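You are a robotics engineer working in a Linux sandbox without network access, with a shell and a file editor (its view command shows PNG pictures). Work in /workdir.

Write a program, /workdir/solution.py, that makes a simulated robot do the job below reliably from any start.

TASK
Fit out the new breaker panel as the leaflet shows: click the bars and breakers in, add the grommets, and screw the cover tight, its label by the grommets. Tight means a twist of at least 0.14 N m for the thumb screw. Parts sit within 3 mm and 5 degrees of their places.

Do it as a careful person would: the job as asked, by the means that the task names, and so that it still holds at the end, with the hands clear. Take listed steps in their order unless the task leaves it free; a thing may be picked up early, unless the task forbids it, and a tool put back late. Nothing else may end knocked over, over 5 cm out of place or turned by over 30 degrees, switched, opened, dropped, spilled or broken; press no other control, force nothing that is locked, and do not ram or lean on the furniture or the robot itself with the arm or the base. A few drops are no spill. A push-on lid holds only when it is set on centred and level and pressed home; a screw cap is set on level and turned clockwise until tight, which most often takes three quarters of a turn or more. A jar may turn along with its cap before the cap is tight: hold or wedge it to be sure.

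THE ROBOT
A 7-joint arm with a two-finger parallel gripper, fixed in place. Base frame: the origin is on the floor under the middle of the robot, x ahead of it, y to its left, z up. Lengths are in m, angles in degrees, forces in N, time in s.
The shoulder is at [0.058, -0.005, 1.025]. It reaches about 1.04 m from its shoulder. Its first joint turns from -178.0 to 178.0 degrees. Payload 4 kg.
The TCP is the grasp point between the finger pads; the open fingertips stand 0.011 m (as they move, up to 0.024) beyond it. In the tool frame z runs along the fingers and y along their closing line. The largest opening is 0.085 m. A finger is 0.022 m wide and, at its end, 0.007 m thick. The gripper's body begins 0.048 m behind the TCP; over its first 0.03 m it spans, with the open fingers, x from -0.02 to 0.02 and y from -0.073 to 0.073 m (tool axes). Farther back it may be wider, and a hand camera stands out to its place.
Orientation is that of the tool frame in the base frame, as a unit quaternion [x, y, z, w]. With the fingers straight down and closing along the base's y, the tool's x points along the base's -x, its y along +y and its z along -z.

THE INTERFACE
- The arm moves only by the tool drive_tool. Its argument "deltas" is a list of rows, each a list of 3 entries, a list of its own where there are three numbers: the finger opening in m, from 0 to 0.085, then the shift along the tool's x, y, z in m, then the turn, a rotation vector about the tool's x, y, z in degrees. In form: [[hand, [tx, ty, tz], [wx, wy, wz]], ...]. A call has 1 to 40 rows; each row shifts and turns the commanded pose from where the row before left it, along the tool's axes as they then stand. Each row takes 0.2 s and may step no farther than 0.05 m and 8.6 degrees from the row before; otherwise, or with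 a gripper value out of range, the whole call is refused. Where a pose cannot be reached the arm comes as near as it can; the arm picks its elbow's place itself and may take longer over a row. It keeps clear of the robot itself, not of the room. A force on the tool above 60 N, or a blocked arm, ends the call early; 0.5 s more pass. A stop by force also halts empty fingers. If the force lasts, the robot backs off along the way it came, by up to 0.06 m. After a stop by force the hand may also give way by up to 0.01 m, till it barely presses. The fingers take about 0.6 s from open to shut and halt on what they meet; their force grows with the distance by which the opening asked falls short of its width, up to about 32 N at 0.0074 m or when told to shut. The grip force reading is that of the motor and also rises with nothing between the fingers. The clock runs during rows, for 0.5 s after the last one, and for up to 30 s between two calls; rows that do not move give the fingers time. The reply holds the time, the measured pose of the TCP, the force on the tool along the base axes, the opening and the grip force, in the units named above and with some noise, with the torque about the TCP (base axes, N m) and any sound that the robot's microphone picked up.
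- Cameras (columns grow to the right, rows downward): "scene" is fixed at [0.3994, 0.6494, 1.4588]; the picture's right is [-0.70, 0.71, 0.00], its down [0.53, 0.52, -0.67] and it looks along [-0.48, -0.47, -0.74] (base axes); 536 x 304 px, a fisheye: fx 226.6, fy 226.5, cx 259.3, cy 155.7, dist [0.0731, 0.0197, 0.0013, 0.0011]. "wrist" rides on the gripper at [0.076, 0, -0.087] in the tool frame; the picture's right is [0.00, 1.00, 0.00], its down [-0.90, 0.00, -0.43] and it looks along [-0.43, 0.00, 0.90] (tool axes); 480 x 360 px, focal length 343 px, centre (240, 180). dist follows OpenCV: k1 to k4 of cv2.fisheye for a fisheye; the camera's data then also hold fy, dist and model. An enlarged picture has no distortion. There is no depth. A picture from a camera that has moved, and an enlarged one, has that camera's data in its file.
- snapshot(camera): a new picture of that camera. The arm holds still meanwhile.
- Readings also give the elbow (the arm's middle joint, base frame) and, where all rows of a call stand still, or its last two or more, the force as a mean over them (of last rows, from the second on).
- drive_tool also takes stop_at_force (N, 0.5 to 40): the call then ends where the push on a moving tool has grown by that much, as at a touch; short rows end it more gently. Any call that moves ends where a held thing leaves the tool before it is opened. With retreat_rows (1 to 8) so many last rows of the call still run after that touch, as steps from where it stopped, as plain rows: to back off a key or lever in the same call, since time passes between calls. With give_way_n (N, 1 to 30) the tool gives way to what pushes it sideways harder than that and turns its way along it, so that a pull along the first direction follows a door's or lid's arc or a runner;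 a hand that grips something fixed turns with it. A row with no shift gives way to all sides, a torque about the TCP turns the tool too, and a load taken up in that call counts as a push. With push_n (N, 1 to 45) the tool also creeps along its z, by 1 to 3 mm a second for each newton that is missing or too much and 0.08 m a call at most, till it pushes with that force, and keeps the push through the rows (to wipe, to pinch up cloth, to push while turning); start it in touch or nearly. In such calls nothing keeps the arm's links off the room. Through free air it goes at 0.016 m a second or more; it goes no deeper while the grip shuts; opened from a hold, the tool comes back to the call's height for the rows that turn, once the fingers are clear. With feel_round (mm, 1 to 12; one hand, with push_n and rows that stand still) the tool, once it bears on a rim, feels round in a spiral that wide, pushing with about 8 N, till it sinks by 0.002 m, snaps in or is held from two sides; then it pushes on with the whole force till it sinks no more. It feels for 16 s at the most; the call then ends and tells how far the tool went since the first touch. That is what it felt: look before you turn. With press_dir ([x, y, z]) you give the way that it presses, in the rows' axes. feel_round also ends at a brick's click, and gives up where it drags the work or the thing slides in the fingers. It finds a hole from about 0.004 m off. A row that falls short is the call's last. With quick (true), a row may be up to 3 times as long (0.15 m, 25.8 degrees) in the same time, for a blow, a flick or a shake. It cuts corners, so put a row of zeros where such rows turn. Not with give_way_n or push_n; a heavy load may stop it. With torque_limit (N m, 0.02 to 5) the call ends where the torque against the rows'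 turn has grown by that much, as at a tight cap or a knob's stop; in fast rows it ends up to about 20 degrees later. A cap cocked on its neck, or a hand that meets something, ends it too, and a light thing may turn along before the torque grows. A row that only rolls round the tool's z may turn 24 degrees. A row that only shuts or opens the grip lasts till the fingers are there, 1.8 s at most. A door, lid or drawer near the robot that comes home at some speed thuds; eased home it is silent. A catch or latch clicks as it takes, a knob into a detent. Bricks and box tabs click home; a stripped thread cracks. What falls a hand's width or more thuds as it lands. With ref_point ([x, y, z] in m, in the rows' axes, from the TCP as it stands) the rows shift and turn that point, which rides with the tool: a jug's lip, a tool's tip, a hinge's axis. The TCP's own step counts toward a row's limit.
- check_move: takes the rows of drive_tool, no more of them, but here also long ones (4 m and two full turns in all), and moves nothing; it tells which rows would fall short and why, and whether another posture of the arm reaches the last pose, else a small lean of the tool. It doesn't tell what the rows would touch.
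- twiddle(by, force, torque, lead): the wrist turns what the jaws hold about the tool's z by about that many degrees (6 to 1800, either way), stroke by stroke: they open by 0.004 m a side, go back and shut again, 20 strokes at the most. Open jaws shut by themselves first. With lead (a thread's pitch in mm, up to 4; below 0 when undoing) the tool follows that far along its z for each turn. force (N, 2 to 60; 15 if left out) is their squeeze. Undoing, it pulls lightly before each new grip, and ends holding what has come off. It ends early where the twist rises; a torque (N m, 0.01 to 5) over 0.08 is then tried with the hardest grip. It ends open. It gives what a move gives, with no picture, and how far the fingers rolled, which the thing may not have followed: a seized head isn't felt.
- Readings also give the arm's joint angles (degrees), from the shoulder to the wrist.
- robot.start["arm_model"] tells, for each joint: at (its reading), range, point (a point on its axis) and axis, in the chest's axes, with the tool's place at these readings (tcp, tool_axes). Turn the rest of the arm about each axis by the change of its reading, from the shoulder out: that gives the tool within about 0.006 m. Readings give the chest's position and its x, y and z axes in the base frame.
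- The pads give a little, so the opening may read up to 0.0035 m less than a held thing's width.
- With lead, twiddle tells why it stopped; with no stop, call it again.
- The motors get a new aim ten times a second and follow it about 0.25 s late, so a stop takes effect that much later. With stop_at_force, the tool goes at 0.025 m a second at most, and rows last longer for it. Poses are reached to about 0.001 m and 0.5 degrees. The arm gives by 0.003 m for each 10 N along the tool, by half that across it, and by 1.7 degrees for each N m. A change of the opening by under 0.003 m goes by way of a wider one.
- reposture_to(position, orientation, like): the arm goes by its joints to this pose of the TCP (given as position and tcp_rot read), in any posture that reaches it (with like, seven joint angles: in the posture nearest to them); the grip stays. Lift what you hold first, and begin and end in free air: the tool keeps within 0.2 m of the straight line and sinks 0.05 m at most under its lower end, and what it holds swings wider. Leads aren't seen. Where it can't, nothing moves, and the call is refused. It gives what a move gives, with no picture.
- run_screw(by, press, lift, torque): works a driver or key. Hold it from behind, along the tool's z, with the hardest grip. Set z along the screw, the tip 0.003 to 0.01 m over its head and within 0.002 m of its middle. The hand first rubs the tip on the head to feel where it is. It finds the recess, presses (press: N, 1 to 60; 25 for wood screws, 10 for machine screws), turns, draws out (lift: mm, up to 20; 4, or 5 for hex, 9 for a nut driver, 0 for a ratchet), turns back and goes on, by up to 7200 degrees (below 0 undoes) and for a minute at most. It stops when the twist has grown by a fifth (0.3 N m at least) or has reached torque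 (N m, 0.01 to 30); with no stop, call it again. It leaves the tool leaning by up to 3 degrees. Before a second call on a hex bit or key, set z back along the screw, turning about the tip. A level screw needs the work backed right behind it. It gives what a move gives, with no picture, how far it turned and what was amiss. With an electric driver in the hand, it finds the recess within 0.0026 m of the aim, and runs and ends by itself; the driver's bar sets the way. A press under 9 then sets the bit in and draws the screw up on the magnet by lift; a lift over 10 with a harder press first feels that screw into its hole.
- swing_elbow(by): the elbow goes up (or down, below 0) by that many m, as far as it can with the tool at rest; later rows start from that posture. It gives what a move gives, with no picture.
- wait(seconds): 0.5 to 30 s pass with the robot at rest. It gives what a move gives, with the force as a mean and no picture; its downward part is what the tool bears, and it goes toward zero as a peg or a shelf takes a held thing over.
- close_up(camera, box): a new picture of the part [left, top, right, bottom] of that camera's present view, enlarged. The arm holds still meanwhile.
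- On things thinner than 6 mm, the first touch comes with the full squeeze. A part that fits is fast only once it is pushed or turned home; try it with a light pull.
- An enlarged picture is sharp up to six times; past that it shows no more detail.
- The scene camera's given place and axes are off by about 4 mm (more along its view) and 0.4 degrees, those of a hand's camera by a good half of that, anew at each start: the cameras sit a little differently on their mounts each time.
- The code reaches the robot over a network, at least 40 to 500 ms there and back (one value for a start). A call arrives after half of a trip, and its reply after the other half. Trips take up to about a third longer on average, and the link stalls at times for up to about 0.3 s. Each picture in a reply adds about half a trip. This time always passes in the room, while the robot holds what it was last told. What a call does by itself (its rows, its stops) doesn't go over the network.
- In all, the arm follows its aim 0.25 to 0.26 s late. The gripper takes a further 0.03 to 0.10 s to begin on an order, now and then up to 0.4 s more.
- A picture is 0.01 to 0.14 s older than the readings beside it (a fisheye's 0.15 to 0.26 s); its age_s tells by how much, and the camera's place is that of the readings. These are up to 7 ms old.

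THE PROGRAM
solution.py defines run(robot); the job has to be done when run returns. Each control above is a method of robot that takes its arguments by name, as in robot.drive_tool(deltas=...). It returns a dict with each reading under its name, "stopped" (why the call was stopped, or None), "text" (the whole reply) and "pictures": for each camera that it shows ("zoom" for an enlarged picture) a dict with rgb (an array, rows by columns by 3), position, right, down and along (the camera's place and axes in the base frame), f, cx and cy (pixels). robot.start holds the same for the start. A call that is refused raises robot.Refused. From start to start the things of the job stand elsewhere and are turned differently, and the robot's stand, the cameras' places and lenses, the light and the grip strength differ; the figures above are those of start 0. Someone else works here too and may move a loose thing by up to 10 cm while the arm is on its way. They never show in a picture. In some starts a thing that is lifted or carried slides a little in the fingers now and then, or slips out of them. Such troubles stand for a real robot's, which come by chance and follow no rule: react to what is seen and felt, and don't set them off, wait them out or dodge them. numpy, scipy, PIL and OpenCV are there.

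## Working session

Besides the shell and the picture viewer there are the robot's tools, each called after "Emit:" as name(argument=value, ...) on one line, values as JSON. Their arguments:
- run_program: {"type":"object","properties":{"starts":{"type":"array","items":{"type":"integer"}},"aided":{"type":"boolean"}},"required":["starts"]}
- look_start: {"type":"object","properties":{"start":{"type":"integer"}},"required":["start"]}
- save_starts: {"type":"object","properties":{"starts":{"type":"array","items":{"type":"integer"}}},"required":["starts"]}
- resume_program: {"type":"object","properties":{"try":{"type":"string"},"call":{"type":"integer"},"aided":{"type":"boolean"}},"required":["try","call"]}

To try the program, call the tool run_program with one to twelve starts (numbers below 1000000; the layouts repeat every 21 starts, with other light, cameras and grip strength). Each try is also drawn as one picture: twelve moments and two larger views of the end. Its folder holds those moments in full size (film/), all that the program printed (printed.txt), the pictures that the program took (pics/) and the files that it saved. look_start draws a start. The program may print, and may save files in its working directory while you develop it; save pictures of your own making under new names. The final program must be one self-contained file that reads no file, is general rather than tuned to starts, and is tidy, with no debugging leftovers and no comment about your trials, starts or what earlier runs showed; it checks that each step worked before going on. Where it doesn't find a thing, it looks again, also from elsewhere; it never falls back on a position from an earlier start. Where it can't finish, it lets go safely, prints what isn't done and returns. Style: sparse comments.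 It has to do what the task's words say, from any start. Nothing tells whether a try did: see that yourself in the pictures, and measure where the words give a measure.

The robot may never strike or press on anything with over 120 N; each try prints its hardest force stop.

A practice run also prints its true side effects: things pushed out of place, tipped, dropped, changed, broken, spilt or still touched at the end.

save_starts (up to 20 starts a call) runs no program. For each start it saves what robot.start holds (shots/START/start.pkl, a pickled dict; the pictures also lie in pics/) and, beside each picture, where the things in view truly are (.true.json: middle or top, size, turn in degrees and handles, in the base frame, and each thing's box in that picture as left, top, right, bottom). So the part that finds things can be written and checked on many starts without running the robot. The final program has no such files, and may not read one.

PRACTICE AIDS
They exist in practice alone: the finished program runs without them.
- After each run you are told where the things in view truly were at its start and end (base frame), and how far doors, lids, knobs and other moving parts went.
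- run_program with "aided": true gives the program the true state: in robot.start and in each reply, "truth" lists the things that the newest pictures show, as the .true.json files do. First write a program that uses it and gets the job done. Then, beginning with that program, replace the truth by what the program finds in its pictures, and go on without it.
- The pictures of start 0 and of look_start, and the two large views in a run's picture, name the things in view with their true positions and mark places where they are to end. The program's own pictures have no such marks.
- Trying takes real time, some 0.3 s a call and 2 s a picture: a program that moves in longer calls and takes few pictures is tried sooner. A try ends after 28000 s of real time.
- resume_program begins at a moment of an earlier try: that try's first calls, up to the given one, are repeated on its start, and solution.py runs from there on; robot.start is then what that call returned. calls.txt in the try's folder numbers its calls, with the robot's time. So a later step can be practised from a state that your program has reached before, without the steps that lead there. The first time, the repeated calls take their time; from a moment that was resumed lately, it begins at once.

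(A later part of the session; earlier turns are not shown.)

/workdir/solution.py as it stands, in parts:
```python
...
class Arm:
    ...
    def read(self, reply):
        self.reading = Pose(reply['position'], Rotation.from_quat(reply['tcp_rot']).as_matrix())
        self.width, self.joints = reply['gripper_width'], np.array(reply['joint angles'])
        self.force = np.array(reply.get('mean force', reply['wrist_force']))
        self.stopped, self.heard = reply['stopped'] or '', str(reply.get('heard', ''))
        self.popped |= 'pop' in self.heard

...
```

```bash
cd /workdir; cat src/g_job.py
```

```text
# ---------------------------------------------------------------- handling

HEAD, THREAD, LEAD = 0.019, 0.005, 0.0008
TIGHT, HARD = 0.145, 0.24
LIFTING_REACH, FINGER_GIVE = 0.805, 0.2 * MM
INSIDE = Solids.of([(-157, 157, -92, 92, 0, 200)])
TRIES = ((1, 0), (-1, 0), (0, 1), (0, -1), (1, 1), (-1, -1), (1, -1), (-1, 1), (2, 0), (-2, 0), (0, 2), (0, -2))


class Seat:
    """A place in the box (mm): where a part ends, from where it goes in and how hard it is pushed.
    Where reach is short, a part may go in tilted toward the front."""

    def __init__(self, shape, x, y, z, entry, push, clicks=False, aside=0, tilts=(0,)):
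        self.shape, self.spot, self.push, self.clicks, self.tilts = shape, np.array([x, y, z]) * MM, push, clicks, tilts
        self.entry, self.aside, self.thing = entry * MM, aside * MM, None
        self.hover = np.array([self.aside, 0, self.entry + 0.012])

    @property
    def filled(self):
        return self.thing is not None and self.thing.placed


def leaflet_seats():
    """Bars, breakers from the left, grommets, cover and screws, in the leaflet's order."""
    seats = [Seat(NEUTRAL_BAR, 0, 65, SEAT, 5.5, 10, True, tilts=(0, 1.5, 3, 4.5)), Seat(GROUND_BAR, 0, -65, SEAT, 5.5, 10, True)]
    left = -6 * PITCH
    for shape in (MAIN, DOUBLE, RED_20, BLUE_15, YELLOW_GF, RED_20, RED_20, BLUE_15, YELLOW_GF, BLUE_15):
        width = PITCH * (2 if shape in (MAIN, DOUBLE) else 1)
        seats.append(Seat(shape, left + width / 2, 0, BUS, 6.5, 14, True, 15))
        left += width
    seats += [Seat(GROMMET, x, -93, NOTCH, RIM - NOTCH, 8) for x in (-80, 0, 80)]
    seats += [Seat(COVER, 0, 0, RIM, 10, 4)]
    return seats + [Seat(SCREW, x, y, RIM - 6, 9, 3) for x, y in HOLES]


class Crank:
    """The arc on which the tool goes round a screw, clockwise from begin to end (degrees)."""

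    def __init__(self, arm, seated, hold, begin, end):
        self.arm, self.seated, self.hold, self.begin, self.end = arm, seated, hold, begin, end
        self.start = seated * Pose(R=about(2, begin)) * hold
        self.pace = 18 if np.linalg.norm(hold.p[:2]) < MM and hold.R[2, 2] < -0.999 else 8.2

    @property
    def angle(self):
        return self.begin + 20 - (self.begin + 20 - (self.seated.inverse() * self.arm.pose * self.hold.inverse()).yaw) % 360

    def swivel(self, to, pace, sink=0, **options):
        angles = np.linspace(self.angle, to, int(abs(to - self.angle) / pace) + 2)
        arc = self.seated * Pose(np.outer(np.linspace(0, sink, len(angles)), -UP), about(2, angles)) * self.hold
        self.arm.follow(Pose.join([Pose.stack([self.arm.pose]), arc[1:]]), quick=pace > 8.5, **options)

    def twist(self, by, pace, torque):
        """Turns on by that much or to the arc's end; True if the screw withstands the torque."""
        to = max(self.angle - by, self.end)
        self.swivel(to, pace, 0.0003 + (self.angle - to) / 360 * LEAD, torque_limit=torque)
        return 'torque' in self.arm.stopped

    def go_back(self):
        self.swivel(self.begin, self.pace, settle=1)
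        if np.linalg.norm(self.arm.pose.p - self.start.p) > 0.0015 or angle_of(self.arm.pose.R @ self.start.R.T) > 3:
            self.arm.home_in(self.start, 0.001, 2)


class Fitter(Planner):
    def __init__(self, robot):
        super().__init__(robot)
        self.seats, self.rail_offsets = leaflet_seats(), [0.0]
        self.held = self.hold = self.width = None

    @property
    def held_pose(self):
        return self.arm.pose * self.hold.inverse()

    def opening_for(self, tool, width, world):
        """The widest useful opening that keeps the fingers off the neighbours."""
        rooms = np.array([0.009, 0.006, 0.0045, ROOM])
        tools = Pose.stack([tool])
        gap = np.array([self.room(tools, width, world, room)[0] for room in rooms])
        return min(width + 2 * rooms[np.argmax(gap >= min(gap[-1], 0.004) - 3e-4)], 0.085)

    def inspect(self, thing):
        """Measures the thing anew from where the hand is."""
        shape, view = thing.shape, self.arm.picture()
        seen = Sighting(self.evidence(shape, [view], thing), thing.pose, FLAT, (4, 3, 2, 1.5, 1, 0.7))
        log(' inspect', shape.name, seen.fit, seen.colour, seen.edge, (seen.pose.p - thing.pose.p) / MM, turn_vector(seen.pose.R @ thing.pose.R.T)[2])
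        keep(self, 'inspect', view, shape, seen.pose)
        if seen.fit < 0.45 or seen.edge < 0.25 and seen.colour < 0.2 or seen.lead < -0.1:
            thing.lose()
            raise Mishap(f'the {shape.name} is not where it was')
        if thing.last is not None or thing.views:
            thing.views.append(view)
            evidence = self.evidence(shape, thing.views, thing)
            steady, best = self.sight(evidence, thing.pose), self.sight(evidence, thing.pose, shape.twins)
            log(' twins', steady.merit, best.merit)
            if best.merit > steady.merit + 0.02 * len(thing.views):
                thing.pose = best.pose
                raise Mishap(f'the {shape.name} lies otherwise than it seemed')
            if len(thing.views) > 1 and self.slack(shape, thing.pose) is FREE:
                seen = steady
        thing.pose = seen.pose
        self.review([view], thing.middle, 0.15, thing)
        if self.lost():
            raise Mishap('a neighbour is not where it was')

    def approach(self, thing, move):
        """Brings the fingers round the thing, or beside it; gives their opening."""
        arm, world = self.arm, self.solids(thing)

        def opening():
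            if move.rough:
                return min(move.width + 2 * move.slop, 0.085)
            return self.opening_for(thing.pose * move.hold, move.width, world)

        arm.opening = opening()
        reached = self.travel((thing.pose * move.hold).backed(0.055))
        if reached:
            self.inspect(thing)
            tool = thing.pose * move.hold
            if self.room(Pose.stack([tool]), move.width, world, move.slop)[0] < -0.002:
                raise Mishap(f'the {thing.shape.name} needs another grip')
            arm.opening, arm.aim = opening(), arm.pose
            arm.move(tool.backed(0.04), settle=1)
            if arm.move(tool, step=0.01, stop_at_force=5) or np.linalg.norm(arm.pose.p - tool.p) < 0.003:
                arm.home_in(tool, 0.0008, 2)
                return arm.opening
            log(' blocked', (arm.pose.p - tool.p) / MM, arm.force, arm.stopped[:40])
            self.let_go(arm.opening)
        self.misses.append(thing.pose * move.hold)
        if reached:
            thing.lose()
        raise Mishap(f'the {thing.shape.name} was not reached')

    def pick(self, thing, move):
        arm, opening = self.arm, self.approach(thing, move)
        tool = thing.pose * move.hold
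        arm.grip(move.width - 0.011)
        arm.hold_still(1)
        log(' grip', arm.width / MM, (arm.pose.p - tool.p) / MM, arm.force)
        if not -0.004 - 0.002 * move.rough < arm.width - move.width < (0.02 if move.rough else 0.0028):
            self.misses.append(tool)
            self.let_go(opening)
            thing.lose()
            raise Mishap(f'the {thing.shape.name} was missed')
        off = arm.pose.R.T @ (tool.p - arm.pose.p)
        twist = turn_vector(arm.pose.R.T @ tool.R)
        self.hold = move.hold * Pose(off * [1, 0, 1], about(1, twist[1])).inverse()
        self.held, self.width, thing.views = thing, max(move.width, arm.width * move.rough), []

    def slide(self, thing, move):
        """Drags or pushes the thing over what it lies on; it has to be looked for afterwards."""
        arm, opening = self.arm, self.approach(thing, move)
        self.misses.append(arm.pose)
        arm.grip(move.width - 0.007)
        start = arm.pose
        arm.move(move.slid(arm.aim).raised(MM), step=0.005, angle=3, stop_at_force=15)
        log(' slid', arm.width / MM, (arm.pose.p - start.p) @ self.panel.R / MM, arm.force, arm.stopped[:40])
        thing.pose = thing.pose.moved((arm.pose.p - start.p) * [1, 1, 0])
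        thing.lose()
        if not move.width:
            arm.move(arm.aim.moved(-0.003 * unit(move.push)))
        self.let_go(opening)

    def let_go(self, opening):
        """Opens the fingers and draws them back."""
        arm = self.arm
        arm.grip(opening)
        self.held = None
        arm.move(arm.aim.backed(0.025), step=0.008, stop_at_force=8)
        arm.move(arm.aim.backed(0.03), step=0.015, settle=2)

    def check_grip(self):
        arm, thing = self.arm, self.held
        if 'left the tool' in arm.stopped or arm.width < arm.opening + min(0.003, 0.4 * self.width):
            thing.pose, self.held = self.held_pose, None
            log(' DROP', thing.shape.name, self.panel.inverse().of(thing.middle) / MM, arm.width, arm.heard)
            thing.lose()
            arm.move(arm.aim.raised(0.06), step=0.02)
            raise Mishap(f'the {thing.shape.name} slipped out of the fingers')

    def tip_in(self):
        """Far out, the arm is too weak to lift the cover; tipping it over an edge brings the hand nearer."""
        arm, pose = self.arm, self.held_pose
        load, world = self.load(COVER, self.hold, self.width), self.solids(self.held)
        spot = *pose.of(COVER.middle)[:2], pose.of(COVER.corners)[:, 2].min()
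        tilts = np.array(list(itertools.product(range(-24, 25, 4), range(-12, 13, 4), [0])))
        tools = Pose.stack([COVER.resting(*spot, R) for R in pose.R @ turn(tilts)]) * self.hold
        reach = np.linalg.norm((tools.backed(arm.wrist / 2).p - arm.shoulder)[:, :2], axis=1)
        order = np.argsort(3 * np.maximum(reach - LIFTING_REACH, 0) / MM + np.linalg.norm(tilts, axis=1))
        for i in itertools.takewhile(lambda i: tilts[i].any(), order):
            gap = gaps(load, arm.route([tools[i]], step=0.005, angle=2).raised(0.005), world).min(1)
            if gap.min() > min(gap[0] - 0.0005, 0.002):
                arm.move(tools[i], step=0.005, angle=2, stop_at_force=12, settle=1)
                log(' tipped', tilts[i], reach[len(reach) // 2], reach[i], (arm.pose.p - tools.p[i]) / MM, arm.force, arm.stopped)
                break
        self.check_grip()

    def carry(self, pose, over=()):
        """Takes the held thing to a pose, low and slowly; the heavy cover goes leg by leg, so that it cuts no corner."""
        arm, thing = self.arm, self.held
        load, world = self.load(thing.shape, self.hold, self.width), self.solids(thing)
        for margin in (0.03,) * (thing.shape is COVER) + (0.014, 0.009, 0.005):
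            stops = self.way(pose * self.hold, load, world, margin, laden=True, over=over)
            if thing.shape is COVER:
                arrived = stops and all(arm.move(stop, step=0.015, angle=4, settle=2) for stop in stops)
            else:
                arrived = stops and arm.move(*stops, step=0.02, settle=2)
            log(' carry', arrived, arm.force, stops and [q.p[2] - self.table for q in stops], arm.stopped)
            self.check_grip()
            if arrived:
                return
        raise Blocked(f'there is no way to carry the {thing.shape.name}')

    def skim(self, spots):
        """Takes the held thing low over the bench to the first of the spots that has room, if any."""
        thing = self.held
        poses = Pose.stack([thing.shape.resting(*spot[:2], self.table + 0.035, thing.pose.R) for spot in spots])
        free = gaps(self.load(thing.shape, self.hold, self.width), poses * self.hold, self.solids(thing)).min(1) > 0.019
        log(' skim', free.tolist())
        if free.any():
            with contextlib.suppress(Blocked):
                self.carry(poses[free.argmax()])

    def bring(self, seat, target):
        """Carries a part to its seat. Breakers and screws go over the box's wall well away from the bench's edge."""
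        x, y, _ = self.panel.inverse().of(self.held.middle) / MM
        gates = [self.on_panel(np.sign(x) * 200, 10)] if seat.aside and abs(x) > 160 and y < -30 else []
        if seat.shape is SCREW and y < -170:
            self.skim([self.on_panel(np.clip(x, -135, 135), front) for front in (-130, -140, -150)])
            gates = [self.on_panel(np.clip(x, -135, 135), -65)]
        self.carry(target.moved(self.panel.R @ seat.hover), gates)

    def look_in_hand(self):
        """Measures how the thing sits in the fingers, since it may have slid."""
        arm, shape = self.arm, self.held.shape
        arm.hold_still(1)
        self.check_grip()
        view = arm.picture().expect(self.scenery(self.held))

        def fit(pose, slack):
            pose, fits = align(shape, pose, [view], slack, (2, 1.5, 1, 0.5, 0.3, 0.3), arm.pose.R)
            return fits.mean(), pose

        slack = (0.003, 0.0005, 0.003, 0.05, 0.05, 0.005) if shape is COVER else (0.002, 0.0001, 0.002, 0.002, 0.03, 0.002)
        steady = fit(self.held_pose, (0.0007, 0.0001, 0.0001, 0.002, 0.002, 0.002))[0]
        slid, pose = max((fit(self.held_pose.raised(-slide), slack) for slide in (0, 0.003, 0.006, 0.009)), key=lambda f: f[0])
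        log(' in hand', shape.name, steady, slid, (pose.of(shape.middle) - self.held_pose.of(shape.middle)) @ self.panel.R / MM, turn_vector(arm.pose.R.T @ pose.R @ self.held_pose.R.T @ arm.pose.R))
        keep(self, 'hand', view, shape, self.held_pose)
        if slid > max(steady + 0.12, 0.5):
            self.hold = pose.inverse() * arm.pose

    def lower(self, target, force, beyond):
        """Goes straight down till the force is met; gives the height that is left."""
        arm = self.arm
        arm.move(arm.aim.raised(target.p[2] - self.held_pose.p[2] - beyond), step=0.004, stop_at_force=force, settle=1)
        log(' lower', (self.held_pose.p - target.p) @ self.panel.R / MM, arm.force, arm.heard, arm.stopped[:50])
        self.check_grip()
        return self.held_pose.p[2] - target.p[2]

    def feel(self, target, force):
        self.arm.feel_down(force, 3)
        log(' felt', (self.held_pose.p - target.p) @ self.panel.R / MM, self.arm.force, self.arm.heard)
        self.check_grip()
        return self.held_pose.p[2] - target.p[2]

    def hover(self, pose, within=0.0004):
        self.arm.move(pose * self.hold, step=0.008, settle=1)
        self.check_grip()
        self.arm.home_in(pose * self.hold, within)
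        self.check_grip()

    def release(self):
        thing, arm = self.held, self.arm
        thing.pose = self.held_pose
        self.let_go(self.opening_for(arm.pose, self.width, self.solids(thing)))

    def set_down(self, target):
        thing = self.held
        self.carry(target.raised(0.012))
        self.look_in_hand()
        self.hover(target.raised(0.005), 0.001)
        self.lower(target, 5 if thing.shape is COVER else 2, 0.03)
        self.release()
        thing.pose = self.settled(thing.shape, thing.pose)

    def put_aside(self):
        """Sets down what is in the hand: on a free place, or else right where it is."""
        arm, thing = self.arm, self.held
        thing.pose = self.held_pose
        for target in list(self.havens(thing, self.solids(thing))):
            with contextlib.suppress(Mishap):
                if self.held:
                    self.set_down(target)
        if self.held:
            arm.move(arm.aim.raised(self.table - arm.aim.p[2]), step=0.005, stop_at_force=6)
            self.release()
        thing.lose()

    def holds_fast(self):
        """Tries the part with a light pull."""
        arm = self.arm
        held = not arm.move(arm.aim.raised(0.008), step=0.002, stop_at_force=5)
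        log(' pull', held, arm.force, arm.stopped[:50])
        self.check_grip()
        return held

    def push_in(self, seat, target, feeling):
        """One try at pushing the held part home from where it hovers."""
        arm = self.arm
        left = self.lower(target, seat.push, 0.008)
        for _ in range(feeling):
            if 'snap' not in arm.heard and left > 0.0025:
                left = self.feel(target, seat.push)
        if not seat.clicks:
            return left < (0.01 if seat.shape is GROMMET else 0.0025)
        if 'snap' not in arm.heard and left < 0.0035:
            left = self.lower(target, 2 * seat.push, 0.014)
        return 'snap' in arm.heard or left < 0.001 and self.holds_fast()

    def tap_cover(self, seat, target):
        """Feels how far a screw stands out of the fingers, which a look along it can't tell."""
        arm = self.arm
        spot = target.moved(self.panel.R @ [-0.009 * np.sign(seat.spot[0]), 0, seat.entry - MM])
        self.hover(spot.raised(0.011), 0.001)
        left = self.lower(spot, seat.push, 0.008)
        self.hold = self.held_pose.raised(-left).inverse() * arm.pose
        arm.move(arm.aim.raised(0.004))

    def insert(self, seat, target):
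        """Pushes the held part home, trying round about where it lands on an edge. Each breaker refines the next one's aim."""
        arm, thing, offsets = self.arm, self.held, self.rail_offsets if seat.aside else [0.0]
        for i, (dx, dy) in enumerate(((0, 0),) * 2 + TRIES):
            if i in (0, 1, 4, 8):
                self.tap_cover(seat, target) if seat.shape is SCREW else self.look_in_hand()
            self.hover(target.moved(self.panel.R @ [dx * MM, dy * MM + np.median(offsets), seat.entry + 0.003]))
            if self.push_in(seat, target, (i < 2 and seat.shape is not COVER) * (1 + (seat.shape is SCREW))):
                offsets.append((self.held_pose.p - target.p) @ self.panel.R[:, 1])
                self.release()
                thing.pose, thing.fast = target, seat.clicks
                return
            arm.move(arm.aim.raised(target.p[2] + seat.entry + 0.005 - self.held_pose.p[2]), step=0.005)
            self.check_grip()
        self.misses.append(target * self.hold)
        raise Mishap(f'the {thing.shape.name} does not go in')

    def verify(self, thing):
        """Looks whether the part sits where it was put."""
        shape, target = thing.shape, thing.pose
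        if shape is COVER:
            self.measure(thing)
            holes = np.c_[HOLES, np.zeros(4)] * MM
            off = thing.pose.of(holes) - target.of(holes)
            log(' holes', off @ self.panel.R / MM)
            if np.linalg.norm(off[:, :2], axis=1).max() > 0.0022 or np.abs(off[:, 2]).max() > 0.0025:
                raise Mishap('the cover is not in its place')
            thing.pose = Pose(np.r_[thing.pose.p[:2], target.p[2]], about(2, thing.pose.yaw))
        else:
            view = self.arm.picture()
            slack = (0.0007, 0.0007, 0.004) if shape is SCREW else (0.003,) * 3
            seen = Sighting(self.evidence(shape, [view], thing), target, slack + (0.03,) * 3, (3, 2, 1.5, 1, 0.7))
            keep(self, 'placed', view, shape, target)
            off, twist = seen.pose.of(shape.middle) - thing.middle, between(seen.pose.R[:, 2], target.R[:, 2])
            log(' verify', seen.fit, seen.colour, seen.edge, off @ self.panel.R / MM, turn_vector(seen.pose.R @ target.R.T) @ self.panel.R)
            if not thing.fast and (seen.fit < 0.45 or np.linalg.norm(off) > 0.0028 or twist > 5):
                thing.lose()
                raise Mishap(f'the {shape.name} is not in its place')
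        thing.placed = True

    def sits_in(self, thing, goal):
        x, y, z = thing.middle - goal.of(thing.shape.middle)
        return np.hypot(x, y) < 0.002 and -0.007 < z < 0.002 and thing.shape.apart(thing.pose.R, goal.R) < 4

    def over_box(self, thing):
        return gaps(thing.shape.solids, Pose.stack([thing.pose]), INSIDE.at(self.panel)).min() < 0

    def press(self, seat):
        """Presses on a part with the shut fingertips, clear of a breaker's toggle; gives the height that is left, if reached."""
        arm, thing, hand = self.arm, seat.thing, hand_shape(0)
        spot = thing.pose.of(np.array((0, 11, 60) if seat.aside else (0, 0, 15)) * MM)
        angles = np.array(list(itertools.product((0, 15, -15), range(-45, 46, 15), range(0, 360, 90))))
        R = self.panel.R @ turn(angles * [1, 1, 0]) @ about(2, angles[:, 2]) @ DOWN
        tips = hand[:2].hull() @ transposed(R)
        lowest = tips[..., 2:] < tips[..., 2:].min(1, keepdims=True) + MM
        tools = Pose(spot - (tips * lowest).sum(1) / lowest.sum(1), R)
        costs = self.awkwardness(tools, np.zeros(len(R)), self.solids(thing), 0.03, 0)
        costs[gaps(hand, tools.raised(0.003), thing.shape.solids.at(thing.pose)).min(1) < 0.0025] = np.inf
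        arm.opening = 0.0
        for i in np.argsort(costs)[:min(np.isfinite(costs).sum(), 5)]:
            if self.travel(tools[i].raised(0.015)):
                arm.home_in(tools[i].raised(0.015), 0.0006, 3)
                arm.move(arm.aim.raised(-0.026), step=0.004, stop_at_force=seat.push, settle=1)
                left = arm.pose.p[2] - tools.p[i, 2] + FINGER_GIVE * arm.force[2]
                log(' pressed', thing.shape.name, angles[i], left / MM, (arm.pose.p - tools.p[i]) @ self.panel.R / MM, arm.force, arm.heard, arm.stopped[:30])
                arm.move(tools[i].raised(0.045), step=0.015)
                arm.grip(0.06)
                return left
        return None

    def press_home(self):
        """Presses on all clicked parts, and fits those anew that have left their places."""
        self.arm.popped, seats = False, [seat for seat in self.seats if seat.clicks and seat.filled]
        for seat in seats:
            thing, left = seat.thing, self.press(seat)
            if left is not None:
                thing.fast = False
                with contextlib.suppress(Mishap):
                    self.verify(thing) if abs(left) < 0.003 else thing.lose()
                thing.fast = thing.placed
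        for seat in seats:
            if not seat.filled:
                self.install(seat)

    def mend(self):
        """Answers the sound of a catch letting go, as soon as nothing loose lies in the box."""
        for _ in range(3):
            if self.arm.popped and not any(self.over_box(thing) for thing in self.known() if not thing.placed):
                print('A catch let go: pressing the clicked parts home again.')
                self.press_home()

    def advance(self, seat, loose):
        """Makes one move with one of the loose things."""
        thing, move = self.next_move(loose, seat)
        seat.thing = thing
        if move.push is not None:
            self.slide(thing, move)
            return
        self.pick(thing, move)
        if thing.shape is COVER:
            self.tip_in()
        if move.final:
            self.bring(seat, move.target)
            self.insert(seat, move.target)
            self.verify(thing)
        else:
            self.set_down(move.target)
            if move.rough:
                thing.lose()

    def install(self, seat):
        shape, goal = seat.shape, self.panel * Pose(seat.spot)
        for _ in range(16):
            try:
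                while self.lost():
                    self.seek(self.lost()[0])
                self.mend()
                loose = [thing for thing in self.things if thing.shape is shape and not thing.placed]
                loose = [thing for thing in loose if self.over_box(thing)] or loose
                loose.sort(key=lambda thing: (not self.sits_in(thing, goal), thing is not seat.thing,
                                              np.linalg.norm(thing.middle - goal.p)))
                if shape in (GROMMET, SCREW) and self.sits_in(loose[0], goal):
                    seat.thing, loose[0].pose, loose[0].placed = loose[0], goal, True
                elif shape is COVER and not loose[0].views:
                    self.measure(loose[0])
                elif shape is COVER and loose[0].pose.R[2, 2] < -0.5:
                    raise Failure('the cover lies on its face')
                else:
                    self.advance(seat, loose)
            except Mishap as mishap:
                print(f'Trying again: {mishap}.')
                if self.held:
                    self.put_aside()
            if seat.filled:
                return
        raise Failure(f'the {shape.name} could not be fitted')

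    def crank(self, seat):
        """The hold and arc that allow the longest turn about a screw."""
        grips, seated = grips_of(SCREW), self.panel * Pose(seat.spot - UP * THREAD)
        costs = self.options(SCREW, seated * Pose(np.zeros((3, 3)), about(2, [0, 5, 10])), self.solids(seat.thing), 65, 0.01)
        easy = costs.transpose(1, 0, 2).reshape(72, -1) < grips.cost + 3
        runs = np.zeros(easy.shape)
        for i in range(144):
            runs[i % 72] = (runs[(i - 1) % 72] + 1) * easy[i % 72]
        merit = 2 * np.log(np.clip(runs, 0.01, 50)) - 2 * grips.cost - 2 * grips.poses.R[:, 2, 2]
        merit -= 20 * np.linalg.norm(grips.poses.p[:, :2], axis=1)
        top, g = np.unravel_index(merit.argmax(), merit.shape)
        log(' strokes', runs[top, g] * 5 - 5, grips.poses.p[g] / MM, grips.poses.R[g, :, 2], grips.cost[g])
        if runs[top, g] < 4:
            raise Failure('a thumb screw is out of reach')
        return Crank(self.arm, seated, grips.poses[g], 5 * top, 5 * (top + 1 - min(runs[top, g], 51)))

    def take_crank(self, seat):
        """Brings the open fingers round a screw's head."""
        arm = self.arm
        for _ in range(4):
            if abs(arm.joints[2]) > 20:
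                self.travel(self.overview(0))
                self.unfold()
            crank, arm.opening = self.crank(seat), HEAD + 0.009
            if self.travel(crank.start.backed(0.035)):
                if arm.move(crank.start, step=0.008, stop_at_force=6):
                    arm.home_in(crank.start, 0.0006, 3)
                    return crank
                self.let_go(arm.opening)
            self.misses += [crank.start] * 2
        raise Failure('there is no way to a thumb screw')

    def tighten(self, seat):
        """Runs the screw down stroke by stroke till, freshly gripped, it withstands the twist that counts as tight."""
        arm, crank, turned = self.arm, self.take_crank(seat), 0
        opening, needed = arm.opening, 360 * THREAD / LEAD
        while turned < 2 * needed:
            arm.grip(0)
            if abs(arm.width - HEAD) > 0.004:
                break
            tight = turned > 0.75 * needed and crank.twist(20, 4, TIGHT)
            crank.twist(*(30, 6) if tight else (360, crank.pace), HARD)
            log('  stroke', int(turned), int(crank.begin - crank.angle), tight, 'torque' in arm.stopped, arm.width / MM, arm.force, arm.heard)
            if tight:
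                seat.thing.pose, seat.thing.fast = crank.seated, True
                break
            turned += max(crank.begin - crank.angle, 40)
            arm.grip(opening)
            crank.go_back()
        self.let_go(opening)

    def fit_out(self):
        self.survey()
        for count, seat in enumerate(self.seats, 1):
            if seat.shape is COVER:
                self.review(self.look_twice(self.on_panel(0, -60, 60), 0.3), self.panel.p, 0.2)
            for earlier in self.seats[:count]:
                if not earlier.filled:
                    self.install(earlier)
                if seat.shape is SCREW and earlier.shape is GROMMET:
                    earlier.thing.fast = True
            log('FILLED', count - 1)
            if seat.clicks and not self.seats[count].clicks:
                self.press_home()
        for attempt, seat in itertools.product(range(3), self.seats[-len(HOLES):]):
            if attempt and not seat.thing.fast:
                seat.thing.lose()
                self.install(seat)
            if not seat.thing.fast:
                self.tighten(seat)
        self.mend()

    def stand_clear(self):
        """Leaves the hand empty, open and above the work."""
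        if self.held:
            self.put_aside()
        if self.panel is not None and self.travel(self.overview(0)):
            self.arm.grip(0.085)

    def undone(self):
        missing = [f'{seat.shape.name} not fitted' for seat in self.seats if not seat.filled]
        missing += ['a part may be out of its catch'] * self.arm.popped
        return missing + ['thumb screw not known to be tight' for seat in self.seats[-len(HOLES):]
                          if seat.filled and not seat.thing.fast]


def run(robot):
    fitter = Fitter(robot)
    for step in (fitter.fit_out, fitter.stand_clear):
        try:
            step()
        except (Failure, Mishap, robot.Refused) as trouble:
            print(f'Stopped: {trouble}.')
    undone = fitter.undone()
    print('Not done: ' + ', '.join(undone) + '.' if undone else 'The panel is fitted out and its cover is tight.')
```

```bash
cd /workdir; cp solution.py my/solution_043.py; cp -r src my/src_043; python3 -c "import ast;ast.parse(open('solution.py').read())"
```

```text
(no output)
```

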